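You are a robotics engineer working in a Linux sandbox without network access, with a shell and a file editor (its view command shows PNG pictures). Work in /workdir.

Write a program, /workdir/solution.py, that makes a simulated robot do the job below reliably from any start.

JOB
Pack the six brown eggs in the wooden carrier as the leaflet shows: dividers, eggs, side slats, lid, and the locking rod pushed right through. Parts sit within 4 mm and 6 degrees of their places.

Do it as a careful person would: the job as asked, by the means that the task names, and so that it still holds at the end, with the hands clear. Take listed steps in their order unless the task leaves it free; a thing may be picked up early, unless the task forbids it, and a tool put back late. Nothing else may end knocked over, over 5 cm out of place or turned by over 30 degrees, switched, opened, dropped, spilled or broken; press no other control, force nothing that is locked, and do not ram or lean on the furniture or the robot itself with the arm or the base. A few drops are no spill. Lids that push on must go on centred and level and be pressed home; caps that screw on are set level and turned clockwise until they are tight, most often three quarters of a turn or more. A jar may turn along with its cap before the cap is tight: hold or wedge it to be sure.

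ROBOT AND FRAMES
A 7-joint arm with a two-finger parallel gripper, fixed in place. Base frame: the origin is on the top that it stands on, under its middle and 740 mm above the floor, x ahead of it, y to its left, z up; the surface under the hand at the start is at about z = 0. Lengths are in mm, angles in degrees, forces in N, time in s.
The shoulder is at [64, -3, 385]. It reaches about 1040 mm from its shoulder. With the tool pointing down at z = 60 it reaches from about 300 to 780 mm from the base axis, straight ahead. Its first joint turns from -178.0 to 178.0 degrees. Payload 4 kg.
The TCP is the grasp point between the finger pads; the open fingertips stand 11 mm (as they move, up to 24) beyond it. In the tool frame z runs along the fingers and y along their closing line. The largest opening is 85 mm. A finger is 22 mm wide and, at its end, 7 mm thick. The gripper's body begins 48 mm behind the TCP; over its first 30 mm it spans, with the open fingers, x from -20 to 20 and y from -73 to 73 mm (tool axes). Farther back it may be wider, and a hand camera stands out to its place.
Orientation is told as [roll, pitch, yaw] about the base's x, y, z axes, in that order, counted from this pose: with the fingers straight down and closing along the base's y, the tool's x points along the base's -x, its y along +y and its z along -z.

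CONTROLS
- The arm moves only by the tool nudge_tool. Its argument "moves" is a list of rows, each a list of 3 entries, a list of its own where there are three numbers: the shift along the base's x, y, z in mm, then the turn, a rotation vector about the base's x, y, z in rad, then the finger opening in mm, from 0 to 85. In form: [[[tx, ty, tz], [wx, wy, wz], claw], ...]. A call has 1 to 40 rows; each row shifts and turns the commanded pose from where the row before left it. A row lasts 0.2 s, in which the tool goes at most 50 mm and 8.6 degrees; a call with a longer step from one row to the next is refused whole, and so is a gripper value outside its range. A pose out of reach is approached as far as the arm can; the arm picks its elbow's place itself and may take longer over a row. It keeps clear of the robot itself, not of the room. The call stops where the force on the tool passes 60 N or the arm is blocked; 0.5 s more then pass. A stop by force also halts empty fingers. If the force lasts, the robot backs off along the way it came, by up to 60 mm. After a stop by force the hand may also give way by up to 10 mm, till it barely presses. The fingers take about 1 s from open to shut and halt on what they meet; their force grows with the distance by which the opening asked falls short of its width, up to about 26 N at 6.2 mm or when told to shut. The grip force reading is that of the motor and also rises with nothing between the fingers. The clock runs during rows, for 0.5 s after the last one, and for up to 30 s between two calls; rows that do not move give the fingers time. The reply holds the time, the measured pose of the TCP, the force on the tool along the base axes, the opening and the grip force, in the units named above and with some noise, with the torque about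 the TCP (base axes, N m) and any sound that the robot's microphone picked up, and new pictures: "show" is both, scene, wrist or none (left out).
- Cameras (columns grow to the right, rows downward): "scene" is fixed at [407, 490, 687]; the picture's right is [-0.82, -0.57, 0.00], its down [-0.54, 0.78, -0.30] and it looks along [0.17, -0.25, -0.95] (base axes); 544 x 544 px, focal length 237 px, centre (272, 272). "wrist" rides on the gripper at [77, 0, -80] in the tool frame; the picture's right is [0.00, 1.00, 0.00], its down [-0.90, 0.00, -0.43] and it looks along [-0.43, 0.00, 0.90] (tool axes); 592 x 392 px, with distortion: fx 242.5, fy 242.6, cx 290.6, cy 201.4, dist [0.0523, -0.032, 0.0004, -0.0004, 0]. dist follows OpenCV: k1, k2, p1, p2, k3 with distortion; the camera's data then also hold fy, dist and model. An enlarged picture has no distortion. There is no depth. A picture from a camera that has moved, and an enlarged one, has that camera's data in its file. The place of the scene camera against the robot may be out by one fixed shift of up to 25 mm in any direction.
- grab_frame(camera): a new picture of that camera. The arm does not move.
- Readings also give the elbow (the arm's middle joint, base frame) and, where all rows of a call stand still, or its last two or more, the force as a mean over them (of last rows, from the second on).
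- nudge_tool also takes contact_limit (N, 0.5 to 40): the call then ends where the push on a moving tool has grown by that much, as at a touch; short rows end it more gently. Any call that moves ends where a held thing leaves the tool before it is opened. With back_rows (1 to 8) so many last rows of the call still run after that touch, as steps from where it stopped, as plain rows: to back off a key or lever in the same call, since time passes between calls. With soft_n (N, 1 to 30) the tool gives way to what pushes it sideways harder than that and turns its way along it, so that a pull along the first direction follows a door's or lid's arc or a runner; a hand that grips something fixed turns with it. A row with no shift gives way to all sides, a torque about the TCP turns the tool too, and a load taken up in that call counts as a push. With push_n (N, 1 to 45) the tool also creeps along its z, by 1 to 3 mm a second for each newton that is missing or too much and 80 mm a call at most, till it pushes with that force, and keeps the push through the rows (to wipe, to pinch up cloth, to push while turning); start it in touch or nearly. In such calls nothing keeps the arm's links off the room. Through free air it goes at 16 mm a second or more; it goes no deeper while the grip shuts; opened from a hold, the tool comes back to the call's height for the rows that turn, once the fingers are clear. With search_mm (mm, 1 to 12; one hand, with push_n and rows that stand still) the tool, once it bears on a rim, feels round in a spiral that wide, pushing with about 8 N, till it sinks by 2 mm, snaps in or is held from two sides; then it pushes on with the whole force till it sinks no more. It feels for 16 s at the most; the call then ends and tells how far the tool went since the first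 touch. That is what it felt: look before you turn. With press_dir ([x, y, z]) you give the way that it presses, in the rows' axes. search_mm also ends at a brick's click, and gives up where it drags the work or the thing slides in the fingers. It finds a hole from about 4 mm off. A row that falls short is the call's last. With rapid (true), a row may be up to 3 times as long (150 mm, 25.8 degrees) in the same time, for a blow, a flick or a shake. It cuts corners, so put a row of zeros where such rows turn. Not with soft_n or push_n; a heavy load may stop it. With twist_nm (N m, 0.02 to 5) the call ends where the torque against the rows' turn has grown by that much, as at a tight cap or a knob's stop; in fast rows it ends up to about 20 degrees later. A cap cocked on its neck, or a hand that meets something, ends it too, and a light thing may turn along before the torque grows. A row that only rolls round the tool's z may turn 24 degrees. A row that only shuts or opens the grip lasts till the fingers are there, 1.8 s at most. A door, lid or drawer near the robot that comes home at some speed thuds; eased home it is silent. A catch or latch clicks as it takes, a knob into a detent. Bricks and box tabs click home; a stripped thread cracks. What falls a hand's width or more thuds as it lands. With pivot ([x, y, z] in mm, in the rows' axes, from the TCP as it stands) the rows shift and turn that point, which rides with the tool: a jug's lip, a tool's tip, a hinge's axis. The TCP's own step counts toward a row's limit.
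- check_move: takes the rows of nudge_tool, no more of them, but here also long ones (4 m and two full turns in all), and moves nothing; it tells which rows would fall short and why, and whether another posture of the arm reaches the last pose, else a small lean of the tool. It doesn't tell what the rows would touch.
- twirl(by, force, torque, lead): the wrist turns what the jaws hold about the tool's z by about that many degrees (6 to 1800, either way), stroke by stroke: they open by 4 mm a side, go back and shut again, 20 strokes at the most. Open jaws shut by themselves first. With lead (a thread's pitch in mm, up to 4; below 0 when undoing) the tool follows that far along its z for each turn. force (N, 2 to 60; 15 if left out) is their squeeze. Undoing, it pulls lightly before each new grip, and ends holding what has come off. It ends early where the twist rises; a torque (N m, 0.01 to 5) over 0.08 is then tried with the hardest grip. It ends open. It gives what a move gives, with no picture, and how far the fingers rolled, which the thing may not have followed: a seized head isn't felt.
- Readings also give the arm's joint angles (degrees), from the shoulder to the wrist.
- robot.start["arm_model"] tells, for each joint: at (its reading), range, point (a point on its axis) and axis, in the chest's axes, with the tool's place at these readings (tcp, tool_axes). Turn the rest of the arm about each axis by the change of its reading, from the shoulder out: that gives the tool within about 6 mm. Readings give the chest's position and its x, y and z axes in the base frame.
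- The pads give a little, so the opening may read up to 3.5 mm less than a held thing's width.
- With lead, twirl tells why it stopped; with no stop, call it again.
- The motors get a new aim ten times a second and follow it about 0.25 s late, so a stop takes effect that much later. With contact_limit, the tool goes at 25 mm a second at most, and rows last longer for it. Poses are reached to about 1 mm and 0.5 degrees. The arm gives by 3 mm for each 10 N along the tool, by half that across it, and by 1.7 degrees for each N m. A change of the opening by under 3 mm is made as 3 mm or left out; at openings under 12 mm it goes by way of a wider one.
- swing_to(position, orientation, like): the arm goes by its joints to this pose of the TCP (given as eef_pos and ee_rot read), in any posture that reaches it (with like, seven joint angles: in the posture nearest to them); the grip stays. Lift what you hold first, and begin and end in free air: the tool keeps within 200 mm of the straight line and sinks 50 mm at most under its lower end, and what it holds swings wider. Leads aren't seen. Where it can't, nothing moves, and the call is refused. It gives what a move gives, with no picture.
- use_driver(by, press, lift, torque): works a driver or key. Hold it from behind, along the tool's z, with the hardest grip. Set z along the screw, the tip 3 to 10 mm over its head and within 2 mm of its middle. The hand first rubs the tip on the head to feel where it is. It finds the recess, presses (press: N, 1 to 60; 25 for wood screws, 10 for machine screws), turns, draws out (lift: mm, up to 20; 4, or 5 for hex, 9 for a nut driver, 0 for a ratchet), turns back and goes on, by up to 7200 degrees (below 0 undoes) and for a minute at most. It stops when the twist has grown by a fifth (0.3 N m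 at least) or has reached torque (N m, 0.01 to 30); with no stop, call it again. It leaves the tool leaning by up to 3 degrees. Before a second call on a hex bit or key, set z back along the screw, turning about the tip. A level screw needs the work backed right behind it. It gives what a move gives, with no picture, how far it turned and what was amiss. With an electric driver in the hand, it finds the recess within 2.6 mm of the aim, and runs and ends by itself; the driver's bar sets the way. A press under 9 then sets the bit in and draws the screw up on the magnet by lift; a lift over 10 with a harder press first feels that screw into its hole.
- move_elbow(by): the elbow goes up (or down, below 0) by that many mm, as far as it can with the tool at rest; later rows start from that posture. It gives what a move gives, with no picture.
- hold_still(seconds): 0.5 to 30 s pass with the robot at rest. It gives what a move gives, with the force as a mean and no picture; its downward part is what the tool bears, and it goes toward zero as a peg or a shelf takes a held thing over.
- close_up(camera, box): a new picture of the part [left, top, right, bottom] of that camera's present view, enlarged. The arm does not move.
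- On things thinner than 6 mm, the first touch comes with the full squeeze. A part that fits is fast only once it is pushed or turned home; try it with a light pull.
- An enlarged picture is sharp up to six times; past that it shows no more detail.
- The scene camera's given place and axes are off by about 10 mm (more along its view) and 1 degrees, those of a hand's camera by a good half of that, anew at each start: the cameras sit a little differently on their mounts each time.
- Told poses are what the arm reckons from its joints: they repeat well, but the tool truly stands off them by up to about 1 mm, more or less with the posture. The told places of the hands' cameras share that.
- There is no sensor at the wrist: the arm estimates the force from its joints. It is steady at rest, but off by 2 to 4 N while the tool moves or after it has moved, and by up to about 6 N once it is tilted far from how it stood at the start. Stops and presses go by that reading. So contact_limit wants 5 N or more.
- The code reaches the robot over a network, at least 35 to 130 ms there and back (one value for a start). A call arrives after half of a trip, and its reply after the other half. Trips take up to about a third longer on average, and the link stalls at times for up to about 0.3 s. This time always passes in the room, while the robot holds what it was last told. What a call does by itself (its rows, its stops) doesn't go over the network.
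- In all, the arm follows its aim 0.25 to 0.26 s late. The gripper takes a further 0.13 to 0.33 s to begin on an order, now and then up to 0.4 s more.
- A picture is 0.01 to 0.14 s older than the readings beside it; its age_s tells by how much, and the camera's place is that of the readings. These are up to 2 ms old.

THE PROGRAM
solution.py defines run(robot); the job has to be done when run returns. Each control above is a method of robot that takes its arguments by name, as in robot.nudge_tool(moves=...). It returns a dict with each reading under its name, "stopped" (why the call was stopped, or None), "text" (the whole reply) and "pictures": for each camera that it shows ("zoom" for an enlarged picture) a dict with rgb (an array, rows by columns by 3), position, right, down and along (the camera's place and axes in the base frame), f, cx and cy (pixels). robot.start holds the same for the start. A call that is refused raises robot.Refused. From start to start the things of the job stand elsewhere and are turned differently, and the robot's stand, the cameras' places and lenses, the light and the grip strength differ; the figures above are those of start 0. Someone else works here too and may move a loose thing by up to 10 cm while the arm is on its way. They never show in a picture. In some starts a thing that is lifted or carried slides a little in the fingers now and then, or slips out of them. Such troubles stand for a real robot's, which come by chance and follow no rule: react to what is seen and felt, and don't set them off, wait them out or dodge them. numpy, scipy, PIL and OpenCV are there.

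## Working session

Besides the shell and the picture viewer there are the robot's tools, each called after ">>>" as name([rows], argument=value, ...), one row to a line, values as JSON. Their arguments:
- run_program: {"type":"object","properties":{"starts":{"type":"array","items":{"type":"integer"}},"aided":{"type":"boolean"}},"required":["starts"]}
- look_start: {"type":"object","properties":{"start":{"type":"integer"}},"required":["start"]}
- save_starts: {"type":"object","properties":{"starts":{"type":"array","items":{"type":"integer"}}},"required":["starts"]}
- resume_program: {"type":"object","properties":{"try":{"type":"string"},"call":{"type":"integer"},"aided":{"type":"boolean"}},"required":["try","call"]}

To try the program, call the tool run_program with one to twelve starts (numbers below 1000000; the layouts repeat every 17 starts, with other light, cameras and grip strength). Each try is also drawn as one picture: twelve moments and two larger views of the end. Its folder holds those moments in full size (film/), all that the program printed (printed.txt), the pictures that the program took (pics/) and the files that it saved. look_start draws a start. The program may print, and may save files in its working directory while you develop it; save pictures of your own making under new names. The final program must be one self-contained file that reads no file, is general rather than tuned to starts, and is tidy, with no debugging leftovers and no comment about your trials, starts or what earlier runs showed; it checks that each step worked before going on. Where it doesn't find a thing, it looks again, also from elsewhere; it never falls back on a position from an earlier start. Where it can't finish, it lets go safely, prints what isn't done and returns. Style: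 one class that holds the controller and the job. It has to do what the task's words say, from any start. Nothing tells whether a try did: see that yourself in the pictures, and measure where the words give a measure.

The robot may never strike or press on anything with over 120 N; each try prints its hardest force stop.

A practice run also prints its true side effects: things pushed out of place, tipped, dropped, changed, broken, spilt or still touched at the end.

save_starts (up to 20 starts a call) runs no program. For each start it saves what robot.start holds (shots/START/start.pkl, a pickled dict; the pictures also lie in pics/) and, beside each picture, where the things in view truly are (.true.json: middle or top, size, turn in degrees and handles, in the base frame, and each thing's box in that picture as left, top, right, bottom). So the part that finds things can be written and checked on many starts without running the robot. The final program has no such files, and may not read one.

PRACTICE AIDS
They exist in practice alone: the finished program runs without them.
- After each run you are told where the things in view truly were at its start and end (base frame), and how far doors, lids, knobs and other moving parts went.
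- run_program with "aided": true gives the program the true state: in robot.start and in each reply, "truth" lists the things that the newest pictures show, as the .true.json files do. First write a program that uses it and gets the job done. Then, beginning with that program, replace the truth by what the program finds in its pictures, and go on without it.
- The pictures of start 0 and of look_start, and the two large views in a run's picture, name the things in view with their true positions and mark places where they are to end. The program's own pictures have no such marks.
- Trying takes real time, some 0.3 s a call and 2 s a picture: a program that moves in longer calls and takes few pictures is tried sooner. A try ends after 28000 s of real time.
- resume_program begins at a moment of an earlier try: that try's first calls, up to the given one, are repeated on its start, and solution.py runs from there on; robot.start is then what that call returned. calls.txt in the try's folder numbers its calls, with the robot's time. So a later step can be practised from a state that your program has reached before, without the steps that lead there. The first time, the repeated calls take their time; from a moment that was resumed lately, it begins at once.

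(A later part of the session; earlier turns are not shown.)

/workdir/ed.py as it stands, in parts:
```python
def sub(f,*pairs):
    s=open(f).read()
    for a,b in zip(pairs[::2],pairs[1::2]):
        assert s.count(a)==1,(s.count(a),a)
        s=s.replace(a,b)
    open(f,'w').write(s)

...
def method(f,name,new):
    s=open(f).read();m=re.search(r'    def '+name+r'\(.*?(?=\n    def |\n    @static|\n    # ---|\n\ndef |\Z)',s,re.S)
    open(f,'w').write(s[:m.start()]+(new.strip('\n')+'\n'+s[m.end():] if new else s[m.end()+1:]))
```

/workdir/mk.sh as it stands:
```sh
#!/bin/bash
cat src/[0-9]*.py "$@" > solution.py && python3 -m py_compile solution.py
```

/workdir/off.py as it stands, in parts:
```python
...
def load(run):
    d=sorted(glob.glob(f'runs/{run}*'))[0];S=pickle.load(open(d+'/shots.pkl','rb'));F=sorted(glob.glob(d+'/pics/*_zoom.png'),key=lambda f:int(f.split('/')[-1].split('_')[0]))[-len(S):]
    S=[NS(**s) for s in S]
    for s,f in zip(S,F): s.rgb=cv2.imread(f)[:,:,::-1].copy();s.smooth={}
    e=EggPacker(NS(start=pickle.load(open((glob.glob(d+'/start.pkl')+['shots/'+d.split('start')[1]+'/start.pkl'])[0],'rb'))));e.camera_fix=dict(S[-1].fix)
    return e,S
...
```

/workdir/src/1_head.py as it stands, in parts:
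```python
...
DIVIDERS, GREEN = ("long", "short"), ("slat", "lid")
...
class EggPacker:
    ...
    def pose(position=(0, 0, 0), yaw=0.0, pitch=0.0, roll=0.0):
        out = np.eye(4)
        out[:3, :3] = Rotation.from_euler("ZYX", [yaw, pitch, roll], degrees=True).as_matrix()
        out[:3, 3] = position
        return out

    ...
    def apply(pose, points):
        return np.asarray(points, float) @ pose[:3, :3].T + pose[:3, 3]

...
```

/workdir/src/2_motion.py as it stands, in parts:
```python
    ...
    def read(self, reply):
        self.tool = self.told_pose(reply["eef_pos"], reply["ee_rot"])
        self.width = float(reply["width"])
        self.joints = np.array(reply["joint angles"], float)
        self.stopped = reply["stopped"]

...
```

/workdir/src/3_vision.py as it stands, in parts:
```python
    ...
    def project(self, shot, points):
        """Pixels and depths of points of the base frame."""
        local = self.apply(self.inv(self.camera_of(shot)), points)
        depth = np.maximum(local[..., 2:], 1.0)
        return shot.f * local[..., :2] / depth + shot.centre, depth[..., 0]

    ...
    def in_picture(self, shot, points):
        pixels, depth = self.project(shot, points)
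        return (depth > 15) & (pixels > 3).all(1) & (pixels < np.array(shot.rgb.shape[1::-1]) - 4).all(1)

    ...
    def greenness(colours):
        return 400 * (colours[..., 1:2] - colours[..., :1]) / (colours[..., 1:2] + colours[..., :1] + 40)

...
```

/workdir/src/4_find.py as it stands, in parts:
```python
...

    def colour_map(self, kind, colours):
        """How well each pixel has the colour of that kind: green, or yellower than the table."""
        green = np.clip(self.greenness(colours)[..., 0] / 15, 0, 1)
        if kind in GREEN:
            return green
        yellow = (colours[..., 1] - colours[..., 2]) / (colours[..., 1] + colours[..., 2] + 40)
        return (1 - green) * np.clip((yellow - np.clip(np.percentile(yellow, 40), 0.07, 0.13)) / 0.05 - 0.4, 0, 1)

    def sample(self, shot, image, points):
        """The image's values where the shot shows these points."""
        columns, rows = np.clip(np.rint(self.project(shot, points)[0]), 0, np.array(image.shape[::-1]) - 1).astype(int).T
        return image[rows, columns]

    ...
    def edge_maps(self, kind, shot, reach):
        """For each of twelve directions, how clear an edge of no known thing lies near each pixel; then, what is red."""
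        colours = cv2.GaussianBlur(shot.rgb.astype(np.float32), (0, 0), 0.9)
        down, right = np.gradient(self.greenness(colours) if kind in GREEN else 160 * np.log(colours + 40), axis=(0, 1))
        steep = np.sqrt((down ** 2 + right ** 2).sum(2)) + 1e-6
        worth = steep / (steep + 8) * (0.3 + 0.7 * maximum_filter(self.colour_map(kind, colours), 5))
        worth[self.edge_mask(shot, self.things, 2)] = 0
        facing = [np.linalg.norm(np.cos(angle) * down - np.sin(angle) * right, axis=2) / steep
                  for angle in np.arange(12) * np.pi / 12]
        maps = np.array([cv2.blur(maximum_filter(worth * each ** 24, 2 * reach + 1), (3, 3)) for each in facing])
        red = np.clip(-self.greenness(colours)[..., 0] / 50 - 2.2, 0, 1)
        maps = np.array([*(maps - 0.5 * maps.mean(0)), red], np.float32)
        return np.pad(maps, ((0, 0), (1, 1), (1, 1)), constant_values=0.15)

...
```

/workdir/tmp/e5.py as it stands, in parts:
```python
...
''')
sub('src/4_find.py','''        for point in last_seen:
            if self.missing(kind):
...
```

```bash
cd /workdir && sed -n 330,610p src/5_job.py; cat tail.py
```

```text
            for span in (10, 4):
                egg.pose, support = self.fit(egg, shots, (6, 6, 6, 25, 25, 0.01), span)
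            fits.append((support + 0.03 * egg.pose[2, 2], egg.pose))
        support, egg.pose = max(fits, key=lambda each: each[0])
        if support < 0.45:
            raise RuntimeError("it has rolled away")

    def fetch_egg(self, egg, seat):
        self.cups += [other.pose[:3, 3] for other in self.loose("egg") if self.on_board(other)]
        if not self.on_board(egg):
            self.study_egg(egg)
        for _ in range(4):
            if not self.on_board(egg):
                self.stand_egg(egg)
                self.study_egg(egg)
        bearing = self.bearing_of(egg.pose[:3, 3])
        self.upright_egg(egg, bearing)
        tilt = next((t for t in range(0, 45, 2) if self.reachable(self.raised(self.egg_grasp(egg, bearing, t), 30))), None)
        if tilt is None or not self.on_board(egg):
            raise RuntimeError("it does not stand within reach")
        self.approach(egg, self.inv(egg.pose) @ self.egg_grasp(egg, bearing, tilt), 56, (4, 4, 0.3, 0.01, 0.01, 0.01))
        self.take(egg, self.egg_grasp(egg, bearing, tilt), 37.5)
        self.lift(30)
        self.bring(seat, 40, self.shapes["egg"].corners)

    def stand_egg(self, egg):
        """Takes a fallen egg round its waist, and stands it as upright as it can in a free cup of the egg board."""
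        grips = [(self.backed(self.hand(egg.pose[:3, 3], heading, tilt), self.tip_length(41) + short), short)
                 for heading, tilt, short in product(range(0, 360, 10), range(-20, 41, 10), (-5, 3, 8, 12.5))]
        grips.sort(key=lambda grip: (egg.pose[:3, 2] @ grip[0][:3, 2] + 2 * abs(egg.pose[:3, 2] @ grip[0][:3, 1])
                                     + grip[1] / 20 + 0.5 * grip[0][2, 2]))
        tool, short = next((grip for grip in grips if self.free(grip[0], 50, egg, 0, BOARD_Z)), (None, 0))
        if tool is None:
            raise RuntimeError("it lies where the fingers cannot get at it")
        grasp = self.inv(egg.pose) @ tool
        self.approach(egg, grasp, 50)
        self.take(egg, egg.pose @ grasp, min(41, 45 - 0.7 * short))
        self.lift(70)
        self.refine(egg, [self.shoot(self.apply(self.tool @ egg.in_hand, self.shapes["egg"].corners)), self.scene_shot(egg)],
                    (4, 4, 4, 15, 15, 0.01), 6)
        egg.in_hand = self.inv(self.tool) @ egg.pose
        cups = [cup for cup in np.unique(np.round(self.cups), axis=0) if self.gap(cup[None], egg) > 19]
        for share, turn, cup in product(np.linspace(1, 0, 9), (0, 30, -30, 60, -60, 90, -90, 120, -120), cups):
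            pose = self.hand((0, 0, 0), self.bearing_of(cup) + turn) @ egg.in_hand
            pose[:3, 3] = cup
            tool = self.turned(pose, share * self.turn_between(pose[:3, 2], (0, 0, 1)), cup) @ self.inv(egg.in_hand)
            if self.free(tool, 50, egg, 3, BOARD_Z):
                break
        else:
            raise RuntimeError("there is no free cup to stand it in")
        self.travel(self.raised(tool, 35))
        self.move(tool, 5, contact_limit=8)
        self.let_go(50)

    def regrip_egg(self, egg):
        """Takes a leaning egg up from its cup again, with the hand leaning half as far."""
        heading = self.yaw_of(self.carrier.pose)
        self.upright_egg(egg, heading)
        egg.pose[2, 3] = EGG_SEAT_Z
        roll, pitch, _ = np.clip(self.turn_of(self.pose(yaw=-heading) @ egg.pose) / 2, -7, 7)
        grasps = [self.egg_grasp(egg, heading, -pitch * share, roll * share) for share in (1, 0.5, 0)]
        self.claw = 49
        self.take(egg, next((tool for tool in grasps if self.clearance(tool, 49, egg) > 0.5), grasps[-1]), 37.5)
        self.lift(8)

    def seat_egg(self, seat):
        """Sets the held egg down in its cup, as upright as the room for the hand allows."""
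        egg = self.held
        for by in (8, 2.5):
            upright = self.over(self.pose((*self.egg_trim, -0.5)) @ seat)
            centre = self.apply(upright, egg.in_hand[:3, 3])
            back = self.turn_of(self.hand((0, 0, 0), self.yaw_of(self.carrier.pose)) @ self.inv(upright))
            axes = self.carrier.pose[:3, :3]
            shares = sorted(((a, b) for a in np.arange(0, 1.1, 0.2) for b in np.arange(0, 1.1, 0.2)),
                            key=lambda share: np.linalg.norm(back @ axes[:, :2] * share))
            options = (self.turned(upright, axes @ (back @ axes * (*share, 1)), centre) for share in shares)
            tool = next((each for each in options if self.clearance(each, 45, egg) > -0.3), None)
            if tool is None:
                raise RuntimeError("it lies too deep in the fingers")
            if not self.move(self.raised(tool, by), 5, contact_limit=9):
                raise RuntimeError("it met something on its way into the cell")
            if by > 5:
                self.see_held(self.shapes["egg"].corners)
        self.settle(self.raised(tool, 2.5), [egg.in_hand[:3, 3]], (0.3, 0.3, 0.5))
        self.move(self.raised(self.command, -2.5))
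        self.let_go(45)

    # ------------------------------------------------------------- lid and rod

    def place_lid(self, lid, seat):
        grips = [(-90, 0, 16)] + [(0, tilt, 69.4) for tilt in range(0, 31, 5)]
        for (heading, tilt, thickness), turn in ((grip, turn) for grip in grips for turn in (0, 180)):
            grasp = self.backed(self.hand((0, 0, 10 + tilt / 5), heading, tilt), self.tip_length(thickness))
            if self.reachable(self.raised(lid.pose @ self.pose(yaw=turn) @ grasp, 30)):
                lid.pose = lid.pose @ self.pose(yaw=turn)
                break
        else:
            raise RuntimeError("it is out of reach")
        opening = min(OPEN, thickness + 20)
        self.approach(lid, grasp, opening)
        self.take(lid, lid.pose @ grasp, thickness)
        self.lift(30)
        mouth = POST_Z - END_WALL_Z
        for attempt in range(4):
            self.bring(seat, mouth + 8, self.shapes["lid"].corners)
            self.settle(self.over(seat, mouth + 2), self.apply(lid.in_hand, [(-85, 0, 0), (85, 0, 0)]), (0.4, 0.4, 1))
            way = [self.pose(self.carrier.pose[:3, :3] @ (0.6 * attempt * np.sin(k * np.pi / 4), 0, -k / 4)) @ self.command for k in range(25)]
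            self.send(way + self.line(way[-1], self.raised(way[0], -mouth - 3), 4), contact_limit=9)
            if self.tool[2, 3] < self.over(seat, 4)[2, 3]:
                self.let_go(opening)
                return self.check_seated(lid, seat)
            self.lift(self.over(seat, mouth + 12)[2, 3] - self.command[2, 3])
        raise RuntimeError("it does not go down over the posts")

    def rod_seat(self, tip, pitch=0.0, yaw=0.0):
        """The rod's pose in the carrier with its tip at that x, slanted about the first bore."""
        return self.pose((-90, 0, BORE_Z), yaw, pitch) @ self.pose((tip - 25, 0, 0))

    def unrolled(self, pose):
        return self.pose(pose[:3, 3], self.yaw_of(pose), -np.degrees(np.arcsin(pose[2, 0])))

    def rolled(self, pose, grasp, rod, room):
        """The rod's pose, rolled no farther than it takes for the hand to have reach and room; else None."""
        poses = (self.unrolled(pose) @ self.pose(roll=roll)
                 for roll in sorted(range(-40, 41, 4), key=lambda angle: abs(angle - 1) * (1 + (angle < 0))))
        return next((each for each in poses if self.free(each @ grasp, 28, rod, room)), None)

    def rod_grasp(self, rod):
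        """A grip near the rod's middle for which there is reach and room."""
        for (depth, room), tilt, along in product(((10, 8), (6, 1)), (0, -10), (-10, 5, 20, 35)):
            grasp = self.backed(self.hand((along, 0, 0), 0, tilt), self.tip_length(12) - depth)
            pose = self.rolled(rod.pose, grasp, rod, room)
            if pose is not None:
                rod.pose = pose
                return grasp
        raise RuntimeError("it is out of reach")

    def place_rod(self, rod, seat):
        if rod.pose[2, 3] < BORE_Z - 15:
            self.start_rod(rod)
        for _ in range(5):
            tip = self.see_rod(rod)
            if tip > self.apply(seat, (115, 0, 0))[0] - 1.7:
                return
            self.advance_rod(rod, tip)
        raise RuntimeError("it does not go right through")

    def start_rod(self, rod):
        """Takes the rod by its middle, slides it into the first post and leaves it hanging there."""
        grasp = self.rod_grasp(rod)
        self.approach(rod, grasp, 28, (4, 3, 3, 0.01, 1, 1))
        self.take(rod, rod.pose @ grasp, 12)
        self.lift(28)
        # The knob may lie under the plate that the robot stands on.
        overlap = self.corners_of(self.stand)[:, 0].max() + 15 - self.corners_of(rod)[:, 0].min()
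        self.move(self.pose((max(overlap, 0), 0, 0)) @ self.command, 10, contact_limit=10)
        before = self.rolled(self.carrier.pose @ self.rod_seat(-105), grasp, rod, 3)
        if before is None:
            raise RuntimeError("there is no room for it before the carrier")
        roll = self.inv(self.carrier.pose @ self.rod_seat(-105)) @ before
        zoom = [(20, 0, 0), (140, 0, 20), (140, 0, -20)]
        for _ in range(4):
            self.bring(self.rod_seat(-105) @ roll, 0, zoom)
            self.settle(self.over(self.rod_seat(-99) @ roll), self.apply(rod.in_hand, [(115, 0, 0), (0, 0, 0)]), (2, 0.5, 0.5))
            if self.move(self.over(self.rod_seat(-83) @ roll), 2, contact_limit=9) and not self.see_held(zoom):
                tip = 4 + rod.in_hand[0, 3]
                if self.move(self.over(self.rod_seat(tip) @ roll), 5, contact_limit=10):
                    self.move(self.over(self.rod_seat(tip, -7) @ roll))
                    return self.let_go(28)
            self.reach(self.over(self.rod_seat(-108) @ roll), 5)
        raise RuntimeError("it does not go into the first post")

    def see_rod(self, rod):
        """Measures the rod in the carrier from the side. Gives the x of its tip."""
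        shots = [self.look_at(rod, self.yaw_of(self.carrier.pose) - 90, 230, 20),
                 self.shoot(self.corners_of(self.carrier)), self.scene_shot(rod)]
        if not self.see_carrier(shots, 10):
            raise RuntimeError("the carrier is no longer where it was")
        tip = self.apply(self.inv(self.carrier.pose) @ rod.pose, (115, 0, 0))[0]
        fits = []
        for pitch in (-8, 0):
            rod.pose = self.carrier.pose @ self.rod_seat(tip, pitch)
            fits.append(self.fit(rod, shots, (15, 4, 3, 0.01, 3, 4), 16))
        rod.pose, support = max(fits, key=lambda each: each[1])
        if support < 0.45:
            raise RuntimeError("it is not to be seen in the carrier")
        rod.pose = self.unrolled(rod.pose)
        return self.apply(self.inv(self.carrier.pose) @ rod.pose, (115, 0, 0))[0]

    def advance_rod(self, rod, tip):
        """Takes the rod between the posts, where the camera sees its tip, and feeds it through the second post."""
        for along in (37, 45, 53, 62, 72, 82, 92, 20):
            tool = self.backed(rod.pose @ self.hand((along, 0, 0), 0), self.tip_length(12) - 7)
            if tip - 115 + along > -68 and self.clearance(tool, 26, rod) > 0.3:
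                break
        else:
            raise RuntimeError("there is no room to take it between the posts")
        self.grip(26)
        self.travel(self.backed(tool, 40))
        self.take(rod, tool, 12)
        rod.origin = None
        if tip < 79:
            self.move(self.over(self.rod_seat(tip)), 2, contact_limit=12)
        for _ in range(3 if tip < 88 else 0):
            self.reach(self.over(self.rod_seat(79)), 4, contact_limit=10)
            self.see_held([(along + 20, 0, 0), (135, 0, 20), (135, 0, -20)])
            if np.linalg.norm(self.apply(self.inv(self.carrier.pose) @ rod.pose, (115, 0, 0))[1:] - (0, BORE_Z)) < 1.2:
                break
        self.move(self.over(self.rod_seat(min(110.8, 185 - along))), 2, contact_limit=9)
        self.let_go(26)

    # ----------------------------------------------------------------- the job

    def put_back(self):
        """Sets what is still held down where it was taken from, and draws the open hand back."""
        part = self.held
        if self.holding() and part.origin is not None:
            tool = part.origin @ self.inv(part.in_hand)
            with suppress(RuntimeError, self.robot.Refused):
                if np.linalg.norm((tool - self.tool)[:3, 3]) > 25:
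                    self.travel(self.raised(tool, 90))
                self.move(tool, 5, contact_limit=8)
        self.let_go(self.width + 10 if part else self.claw)

    def pack(self, kind, place, seat):
        """Finds a part and puts it in its seat. After a mishap it looks at everything anew and begins again."""
        last_seen = []
        for _ in range(10):
            part = self.find(kind, last_seen)
            start = self.middle_of(part)
            try:
                if not self.is_seated(part, seat):
                    place(part, seat)
                part.seat = seat
                return
            except (RuntimeError, self.robot.Refused) as trouble:
                print(f"Trouble with the {NAMES[kind]}: {trouble}.")
                if self.held:
                    part.pose = self.tool @ part.in_hand
                places = [self.middle_of(part), start]
                self.put_back()
                places += [self.middle_of(thing) for thing in [part, *self.loose(kind)]]
                last_seen = [np.array([*point[:2], 30]) for point in places]
                self.look_over(kind)
        raise RuntimeError(f"the {NAMES[kind]} could not be put in its place")

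    def look_over(self, kind):
        """Forgets where the loose parts of a kind were, and checks on the carrier and the plates' rack."""
        racks = self.loose("rack") if kind in PLATES else []
        self.forget(racks + [thing for each in (PLATES if racks else [kind]) for thing in self.loose(each)])
        yaw = self.yaw_of(self.carrier.pose)
        if not self.see_carrier([self.look_at(self.carrier, yaw, 280), self.scene_shot(self.carrier)], 8):
            self.find_carrier()
        for rack in racks:
            self.inspect("rack", self.middle_of(rack), RESTS["rack"])
            # A thing that is known is not mistaken for a fallen plate.
            for other in ("rod", "lid", "egg"):
                self.follow_leads(other, self.tiles, RESTS[other][:1])

    def run(self):
        steps = [("long", self.place_plate, self.pose((0, 0, FLOOR_Z)))]
        steps += [("short", self.place_plate, self.pose((x, 0, FLOOR_Z), -90)) for x in (-NOTCH_X, NOTCH_X)]
        steps += [("egg", self.place_egg, self.pose((*cell, EGG_SEAT_Z))) for cell in CELLS]
        steps += [("slat", self.place_plate, self.pose((0, y, CELL_WALL_Z))) for y in (GROOVE_Y, -GROOVE_Y)]
        steps += [("lid", self.place_lid, self.pose((0, 0, END_WALL_Z))), ("rod", self.place_rod, self.rod_seat(111))]
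        try:
            self.move(self.overhead(self.command, SWING_Z))
            self.study_carrier()
            while steps:
                self.pack(*steps[0])
                steps.pop(0)
            print("The carrier is packed and locked.")
        except (RuntimeError, self.robot.Refused) as trouble:
            print(f"Stopped: {trouble}. Not done: {', '.join(NAMES[step[0]] for step in steps)}.")
            self.put_back()
        self.move(self.overhead(self.command, 260))


def run(robot):
    EggPacker(robot).run()


import pickle as _pk, traceback as _tb
np.set_printoptions(suppress=True, precision=2, linewidth=200)
_N = {"carrier": "egg carrier", "long": "long divider", "short": "short divider", "slat": "side slat", "egg": "brown egg", "lid": "carrier lid", "rod": "locking rod"}
def _six(T): return np.array([*T[:3, 3], *Rotation.from_matrix(T[:3, :3]).as_euler("ZYX", degrees=True)])
def _moved(s, t, T): t.pose = T; return t
def _who(): return [f.name for f in _tb.extract_stack() if f.name not in ("fit", "refine", "_who")][-1]
class _Spy:
    def __init__(s, robot):
        s.r = robot; s.start = robot.start; s.Refused = robot.Refused; s.n = 0; s.truth = robot.start.get("truth") or []; s.seen = set(); s.note(s.truth, False)
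    def note(s, truth, show=True):
        for t in truth or []:
            key = (t["name"], *t["centre"], t["tilt"])
            if not any(o[0] == key[0] and np.abs(np.subtract(o[1:], key[1:])).max() < 2 for o in s.seen):
                s.seen.add(key)
                if show: print("   TRUTH", t["name"], [int(c) for c in t["centre"]], t["yaw"], t["tilt"])
    def __getattr__(s, name):
        def call(**k):
            s.n += 1
            try: r = getattr(s.r, name)(**k)
            except s.Refused as e: print("REFUSED", name, str(k)[:200], e); raise
            if "eef_pos" in r:
                extra = {a: b for a, b in r.items() if a not in ("stopped", "text", "time_s", "eef_pos", "ee_rot", "ft_force", "torque", "width", "grasp_force", "joint angles", "elbow", "chest position", "chest axes", "pictures", "truth", "mean force") and "joints allow" not in a}
                print(f" #{s.n} {name[:5]} t{r['time_s']} p{r['eef_pos']} r{r['ee_rot']} F{r['ft_force']} M{r['torque']} w{r['width']} g{r['grasp_force']} q{[int(a) for a in r['joint angles']]}", r["stopped"] or "", extra or "")
            if r.get("truth") and r.get("pictures"): s.truth = r["truth"]; s.note(s.truth)
            return r
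        return call
class Dev(EggPacker):
    shots = []
    def shoot(s, *a, **k):
        sh = super().shoot(*a, **k); sh.id = len(s.shots)
        s.shots.append(dict(vars(sh), smooth={}, rgb=None, fits=[], call=s.robot.n, truth=s.robot.truth, held=s.held and (s.held.kind, s.held.in_hand), fix=dict(s.camera_fix), things=[(t.kind, t.pose.copy()) for t in s.things])); return sh
    def fit(s, thing, shots, spread, span):
        T0 = thing.pose; T, sup = super().fit(thing, shots, spread, span)
        if not getattr(s, "quiet", False):
            print(f"  fit {thing.kind} {[h.id for h in shots]} {_who()} sup {sup:.2f} ev {EggPacker.evidence(s, _moved(s, thing, T), shots) if _who() in ("approach", "check_seated", "see_rod") else 0:.2f}{_moved(s, thing, T0) and ""} d{_six(s.inv(thing.pose) @ T)} -> {_six(T)}", ("hand " + str(_six(np.diag([1, -1, -1, 1]) @ s.inv(s.tool) @ T))) if thing is s.held else "")
            for h in shots: s.shots[h.id]["fix"] = dict(s.camera_fix); s.shots[h.id]["fits"].append((thing.kind, T, s.visible_edges(thing, T, h)))
        return T, sup
    def settle(s, *a, **k):
        n = s.robot.n; e = super().settle(*a, **k); print("  settle", s.robot.n - n, e.round(2).tolist()); return e
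    def _q(name):
        def f(s, *a, **k):
            was = getattr(s, "quiet", False); s.quiet = True
            try: return getattr(EggPacker, name)(s, *a, **k)
            finally: s.quiet = was
        return f
    def calibrate(s, shots):
        s.quiet = True; ok = super().calibrate(shots); s.quiet = False; print("CAL", ok, _six(s.camera_fix["wrist"]), _six(s.carrier.pose)); return ok
    def apparent_carrier(s, shot):
        was = getattr(s, "quiet", False); s.quiet = True; r = super().apparent_carrier(shot); s.quiet = was
        if not was: print("CAL scene", shot.id, round(r[1], 2))
        return r
    def note(s, guesses, shots, spread):
        n = len(s.things); s.quiet = True; s.log = []; super().note(guesses, shots, spread); s.quiet = False
        print("  cand", [h.id for h in shots], *[f"{k}:{sup:.2f}{[int(v) for v in _six(T)]}".replace(" ", "") for sup, k, T in sorted(s.log, key=lambda e: -e[0])[:9]])
        for t in s.things[n:]:
            print("  noted", t.kind, _six(t.pose))
            for h in shots: s.shots[h.id]["fits"].append((t.kind, t.pose, s.visible_edges(t, t.pose, h)))
    cands = []
    def evidence(s, thing, shots, *a):
        v = super().evidence(thing, shots, *a)
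        m = s.middle_of(thing); name = dict(_N, rack="slotted board")[thing.kind]
        d = min([np.linalg.norm(m - t["centre"]) for h in shots for t in s.shots[h.id]["truth"] if t["name"] == name] + [999])
        s.cands.append(dict(kind=thing.kind, pose=thing.pose, shots=[h.id for h in shots], v=v, d=d, things=[(t.kind, t.pose.copy()) for t in s.things]))
        if not s.quiet: print("  evid", thing.kind, round(v, 2)); return v
        if not any(T is thing.pose for _, _, T in s.log): s.log.append((v, thing.kind + "*" * int(d < 3.5), thing.pose))
        if ORACLE: v = 0.6 + v / 3 if d < (3.5 if s.carrier else 15) else 0
        return v
    dropped = {}
    def bring(s, seat, by, zoom):
        kind = s.held.kind; key = (kind, len([t for t in s.things if t.seat is not None]))
        rng = np.random.default_rng(int(abs(s.views["scene"]["position"][0]) * 100) + key[1] + SEED)
        if key not in s.dropped and rng.random() < DROPS.get(kind, 0):
            s.dropped[key] = 1; u = rng.uniform(-0.7, 1.3); a, b = s.overhead(s.command, TRAVEL_Z), s.overhead(s.over(seat), TRAVEL_Z)
            if u < 0: s.move(s.raised(a, u / 0.7 * (a[2, 3] - s.command[2, 3])))
            else:
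                A, B = s.arm_coordinates(a), s.arm_coordinates(b); s.travel(s.from_arm_coordinates(A + min(u, 1) * (B - A)))
                if u > 1: s.move(s.raised(b, (u - 1) / 0.3 * (s.over(seat, by)[2, 3] - b[2, 3])))
            c = s.claw; print("DROP", kind, round(u, 2), s.tool[:3, 3], "call", s.robot.n); s.grip(min(85, s.width + 10)); s.grip(c); raise RuntimeError("dropped")
        s.dropped[key] = 1
        return super().bring(seat, by, zoom)
    def lay_on_post(s, *a): print("LAY_ON_POST call", s.robot.n); return super().lay_on_post(*a)
    def stand_egg(s, *a): print("STAND_EGG call", s.robot.n); return super().stand_egg(*a)
    def survey(s, turn): print("SURVEY", turn); return super().survey(turn)
    def find(s, kind, last_seen=()): print("FIND", kind, len(last_seen)); return super().find(kind, last_seen)
    def find_carrier(s): print("REFIND carrier"); return super().find_carrier()
    def pack(s, kind, place, seat):
        if kind not in KINDS: return
        try: super().pack(kind, place, seat)
        except RuntimeError as e:
            if not DROPS: raise
            print("FAILED", kind, e); s.put_back(); s.forget([t for t in s.loose(kind) if s.lean_of(t.pose) > 20]); COUNTS[kind] -= 1; return
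        t = next(t for t in s.things if t.seat is seat); print("RESULT", kind, _six(s.inv(s.carrier.pose @ seat) @ t.pose), "call", s.robot.n)
def run(robot):
    d = Dev(_Spy(robot))
    try: d.run()
    except Exception:
        print("ERROR", _tb.format_exc().replace("\n", " | ")[-330:]); d.robot.grab_frame(camera="scene"); d.shoot()
    _pk.dump(d.cands, open("cands.pkl", "wb")); _pk.dump(robot.start, open("start.pkl", "wb")); _pk.dump(d.shots, open("shots.pkl", "wb")); print(" \n" * 1500)
```

```bash
cd /workdir && ./mk.sh && cat t_.py off.py ed.py st.py && ls runs | tail -20
```

```text
# replay inspect calls offline: t_.py RUN [kinds] [ids]
from off import *
N={"carrier": "egg carrier", "long": "long divider", "short": "short divider", "slat": "side slat", "egg": "brown egg", "lid": "carrier lid", "rod": "locking rod","rack":"slotted board"}
def replay(run,ids):
    e,S=load(run);C=pickle.load(open(glob.glob(f'runs/{run}')[0]+'/cands.pkl','rb'));fix=e.camera_fix;first={}
    for c in C: first.setdefault(c['shots'][0],c)
    for i in ids:
        c=first[i];sh=[S[k] for k in c['shots']];kind=c['kind'];e.things=[e.thing(*t) for t in S[i].things];e.carrier=next((t for t in e.things if t.kind=='carrier'),None)
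        for x in S[i].truth:
            if x['name']=='locking rod' and kind in DIVIDERS:
                e.things.append(max([e.thing('rod',e.fit(e.thing('rod',e.pose(x['centre'],x['yaw']+a)),sh,(3,3,1,.01,.1,1),4)[0]) for a in (90,-90)],key=lambda r:EggPacker.evidence(e,r,sh)))
        e.camera_fix=S[i].fix;it=iter(sh);e.view_of=lambda *a:next(it);e.grip=lambda *a:0;log=[];n=len(e.things)
        def ev(t,s):
            v=EggPacker.evidence(e,t,s);d=min([np.linalg.norm(e.middle_of(t)-x['centre']) for h in sh for x in h.truth if x['name']==N[t.kind]]+[999])
            if not any(o is t for *_,o in log): log.append((v,d,t))
            return v
        e.evidence=ev;t0=time.time();cam=e.camera_of(sh[0]);r=cam[:3,:3]@(0,-.08,1);pt=cam[:3,3]+r*340
        fallen=len([x for x in C if x['shots'][0]==i and abs(x['pose'][2,2])<.9])>0
        e.inspect(kind,pt,RESTS[kind] if fallen else RESTS[kind][:1])
        print(run,i,kind,'fallen'*fallen,f'{time.time()-t0:.0f}s',*[f"{'+'*any(o is t for o in e.things)}{t.kind[:2]}{v:.2f}/{d:.0f}"+(str([int(a) for a in six(t.pose)[4:]]).replace(' ','') if fallen and d<9 else '') for v,d,t in sorted(log,key=lambda l:-l[0])[:12 if kind=='rack' else 7]])
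for a in sys.argv[1:]:
    run,ids=a.split(':');replay(run,[int(i) for i in ids.split(',')])
import pickle,time,numpy as np,glob,sys
from types import SimpleNamespace as NS
exec(''.join(open(f).read() for f in sorted(glob.glob('src/[0-9]*.py'))))
np.set_printoptions(suppress=True,precision=2,linewidth=200)
six=lambda T:np.array([*T[:3,3],*Rotation.from_matrix(T[:3,:3]).as_euler('ZYX',degrees=True)])
def load(run):
    d=sorted(glob.glob(f'runs/{run}*'))[0];S=pickle.load(open(d+'/shots.pkl','rb'));F=sorted(glob.glob(d+'/pics/*_zoom.png'),key=lambda f:int(f.split('/')[-1].split('_')[0]))[-len(S):]
    S=[NS(**s) for s in S]
    for s,f in zip(S,F): s.rgb=cv2.imread(f)[:,:,::-1].copy();s.smooth={}
    e=EggPacker(NS(start=pickle.load(open((glob.glob(d+'/start.pkl')+['shots/'+d.split('start')[1]+'/start.pkl'])[0],'rb'))));e.camera_fix=dict(S[-1].fix)
    return e,S
def setup(e,s):
    e.things=[NS(kind=k,pose=p) for k,p in s.things];e.carrier=next((t for t in e.things if t.kind=='carrier'),None)
def sub(f,*pairs):
    s=open(f).read()
    for a,b in zip(pairs[::2],pairs[1::2]):
        assert s.count(a)==1,(s.count(a),a)
        s=s.replace(a,b)
    open(f,'w').write(s)

import re
def method(f,name,new):
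    s=open(f).read();m=re.search(r'    def '+name+r'\(.*?(?=\n    def |\n    @static|\n    # ---|\n\ndef |\Z)',s,re.S)
    open(f,'w').write(s[:m.start()]+(new.strip('\n')+'\n'+s[m.end():] if new else s[m.end()+1:]))
import re,sys,glob,numpy as np,collections
D=collections.defaultdict(list)
for a in sys.argv[1:]:
  for f in glob.glob(f'runs/{a}*/printed.txt'):
    for m in re.finditer(r'fit (\w+) \[([^\]]*)\] (\w+) sup ([\d.]+) ev ([\d.]+)',open(f).read()): D[m[3],m[1],m[2].count(',')+1].append((float(m[4]),float(m[5])))
for k in sorted(D):
    v=np.array(D[k]);print(*k,len(v),np.sort(v[:,0])[:4],np.median(v[:,0]).round(2),*((np.sort(v[:,1])[:4],np.median(v[:,1]).round(2)) if v[:,1].any() else ()))
013_start10
013_start13
013_start14
014_start10
015_start11
015_start15
015_start2
015_start9
016_start17
016_start18
016_start20
016_start22
016_start25
016_start33
017_start11
017_start12
017_start14
017_start2
017_start4
017_start9
```

```bash
cd /workdir && cat tv.py show.py; python3 tv.py 016_start17 57 016_start20 188 016_start33 205 016_start17 3
```

```text
# tv.py RUN shot name-substr ... : crop around true thing
import sys;from off import *
ims=[]
a=sys.argv[1:]
for run,i in zip(a[::2],a[1::2]):
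    e,S=load(run);s=S[int(i)];ims.append(cv2.resize(s.rgb[:,:,::-1],(888,588),interpolation=cv2.INTER_CUBIC))
while len(ims)%2: ims.append(0*ims[0])
cv2.imwrite('tmp/m.jpg',np.vstack([np.hstack(ims[k:k+2]) for k in range(0,len(ims),2)]))
import sys,glob,pickle,cv2,numpy as np
# usage: show.py runprefix cols scale ids...   (id with trailing n = no overlay)
d=sorted(glob.glob(f'runs/{sys.argv[1]}*'))[0];S=pickle.load(open(d+'/shots.pkl','rb'));F=sorted(glob.glob(d+'/pics/*_zoom.png'),key=lambda f:int(f.split('/')[-1].split('_')[0]))[-len(S):]
cols=int(sys.argv[2]);sc=float(sys.argv[3]);ims=[]
for a in sys.argv[4:]:
    i=int(a.rstrip('n'));s=S[i];im=cv2.resize(cv2.imread(F[i]),None,fx=sc,fy=sc,interpolation=cv2.INTER_CUBIC if sc>1 else cv2.INTER_AREA)
    for k,T,E in ([] if a.endswith('n') else s['fits']):
        M=np.linalg.inv(s['told']@s['fix'][s['camera']])@T;v=E[:,:3]@M[:3,:3].T+M[:3,3]
        for u in (s['f']*v[:,:2]/v[:,2:]+s['centre']+.5)*sc-.5: cv2.circle(im,tuple((u*16).astype(int)),12,(255,80,0) if k=='carrier' else (255,0,255),-1,cv2.LINE_AA,4)
    cv2.putText(im,a,(4,16),0,.5,(255,255,0),1);ims.append(im)
h=max(i.shape[0] for i in ims);w=max(i.shape[1] for i in ims)
M=np.zeros(((len(ims)+cols-1)//cols*h,cols*w,3),np.uint8)
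for k,i in enumerate(ims): M[k//cols*h:k//cols*h+i.shape[0],k%cols*w:k%cols*w+i.shape[1]]=i
cv2.imwrite('tmp/m.jpg',M,[cv2.IMWRITE_JPEG_QUALITY,92])
```

View /workdir/tmp/m.jpg

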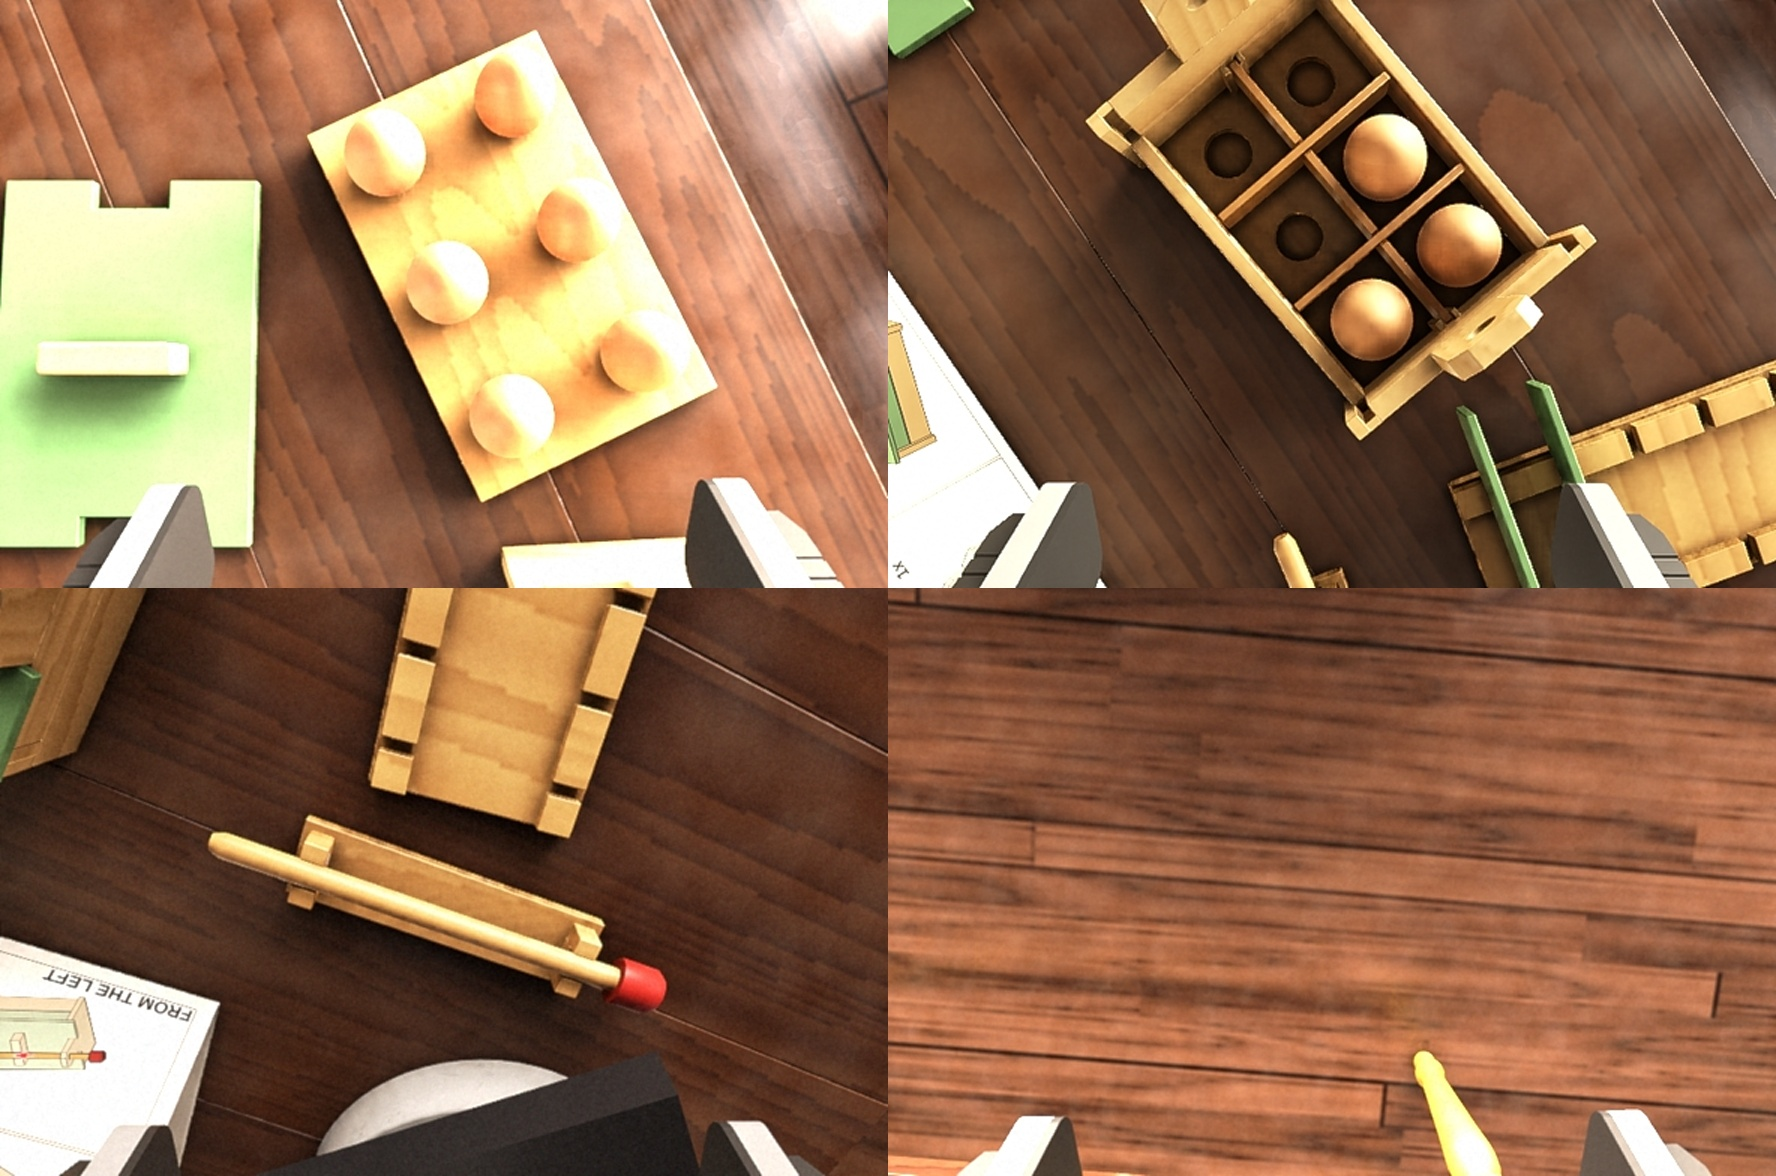

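```bash
cd /workdir && cat > tmp/e1.py <<'E'
from ed import *
F='src/4_find.py'
method(F,'colour_map','''
    def colour_map(self, kind, colours):
        """How well each pixel has the colour of that kind: green, red, or else yellower or far paler than the table."""
        green = np.clip(self.greenness(colours)[..., 0] / 15, 0, 1)
        pale = np.clip((colours[..., 1] - 190) / 30, 0, 1)
        if kind in GREEN:
            return np.maximum(green, pale * (colours[..., 1] > colours[..., 0] - 4) * (colours[..., 1] > colours[..., 2] + 12))
        if kind == "knob":
            return np.clip(-self.greenness(colours)[..., 0] / 50 - 2.2, 0, 1)
        yellow = (colours[..., 1] - colours[..., 2]) / (colours[..., 1] + colours[..., 2] + 40)
        return (1 - green) * np.clip((yellow - np.clip(np.percentile(yellow, 40), 0.07, 0.13)) / 0.05 - 0.4, pale, 1)
''')
sub(F,'''        red = np.clip(-self.greenness(colours)[..., 0] / 50 - 2.2, 0, 1)
        maps = np.array([*(maps - 0.5 * maps.mean(0)), red], np.float32)''','''        maps = np.array([*(maps - 0.5 * maps.mean(0)), self.colour_map("knob", colours)], np.float32)''')
E
python3 -c "import sys;sys.path.insert(0,'.');exec(open('tmp/e1.py').read())"
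cat > tmp/k.py <<'E'
import sys;sys.path.insert(0,'.')
from off import *
# colours of knob, lid, egg, table across runs
for d in sorted(glob.glob('runs/01[3-7]*')):
    if not glob.glob(d+'/shots.pkl'): continue
    run=d[5:];e,S=load(run);out={}
    for s in S[:12]:
        if s.camera!='wrist': continue
        for t in s.truth:
            if t['name']=='locking rod':
                best=None
                for a in (90,-90):
                    P=e.apply(e.pose(t['centre'],t['yaw']+a),[(x,y,5) for x in (-108,-103,-98) for y in (-4,0,4)])
                    if e.in_picture(s,P).all():
                        px=np.rint(e.project(s,P)[0]).astype(int);c=np.median(s.rgb[px[:,1],px[:,0]],0)
                        if e.greenness(c)[0]<-70 and c[0]>100 and (best is None or e.greenness(c)<e.greenness(best)): best=c
                if best is not None: out['knob']=(best.astype(int).tolist(),int(e.greenness(best)[0]))
            if t['name']=='carrier lid':
                P=e.apply(e.pose(t['centre'],t['yaw']),[(x,y,-9) for x in (-50,50) for y in (-50,50)])
                if e.in_picture(s,P).all():
                    px=np.rint(e.project(s,P)[0]).astype(int);c=np.median(s.rgb[px[:,1],px[:,0]],0);out['lid']=(c.astype(int).tolist(),int(e.greenness(c)[0]));m=np.median(s.rgb.reshape(-1,3),0);out['tab']=(m.astype(int).tolist(),int(e.greenness(m)[0]))
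    print(run,out)
E
python3 tmp/k.py
```

```text
013_start10 {'lid': ([112, 149, 92], 48), 'tab': ([87, 54, 38], -72), 'knob': ([175, 40, 31], -211)}
013_start13 {'lid': ([125, 149, 84], 31), 'tab': ([99, 58, 36], -83), 'knob': ([169, 37, 29], -214)}
013_start14 {'lid': ([114, 157, 99], 55), 'tab': ([99, 66, 48], -64)}
014_start10 {'lid': ([111, 147, 91], 48), 'tab': ([85, 53, 37], -71), 'knob': ([208, 52, 44], -208)}
015_start11 {'lid': ([98, 127, 74], 42), 'tab': ([88, 55, 37], -72), 'knob': ([176, 36, 29], -222)}
015_start15 {'lid': ([111, 140, 83], 39), 'tab': ([101, 62, 43], -76), 'knob': ([209, 53, 44], -206)}
015_start2 {'lid': ([96, 131, 80], 52), 'tab': ([104, 76, 54], -50), 'knob': ([179, 49, 47], -194)}
015_start9 {'lid': ([90, 118, 70], 44), 'tab': ([68, 43, 28], -66), 'knob': ([222, 60, 49], -201)}
016_start17 {'lid': ([230, 255, 181], 19), 'tab': ([175, 112, 78], -77), 'knob': ([251, 107, 90], -144)}
016_start18 {'lid': ([107, 142, 90], 48), 'tab': ([77, 50, 36], -64), 'knob': ([227, 65, 57], -195)}
016_start20 {'lid': ([129, 166, 98], 44), 'tab': ([94, 59, 40], -72), 'knob': ([249, 82, 67], -180)}
016_start22 {'lid': ([108, 142, 92], 47), 'tab': ([77, 50, 36], -64), 'knob': ([195, 54, 48], -195)}
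016_start25 {'lid': ([132, 172, 100], 45), 'tab': ([93, 59, 38], -70), 'knob': ([221, 58, 46], -204)}
016_start33 {'lid': ([113, 143, 84], 39), 'tab': ([94, 58, 39], -75), 'knob': ([244, 68, 57], -200)}
```

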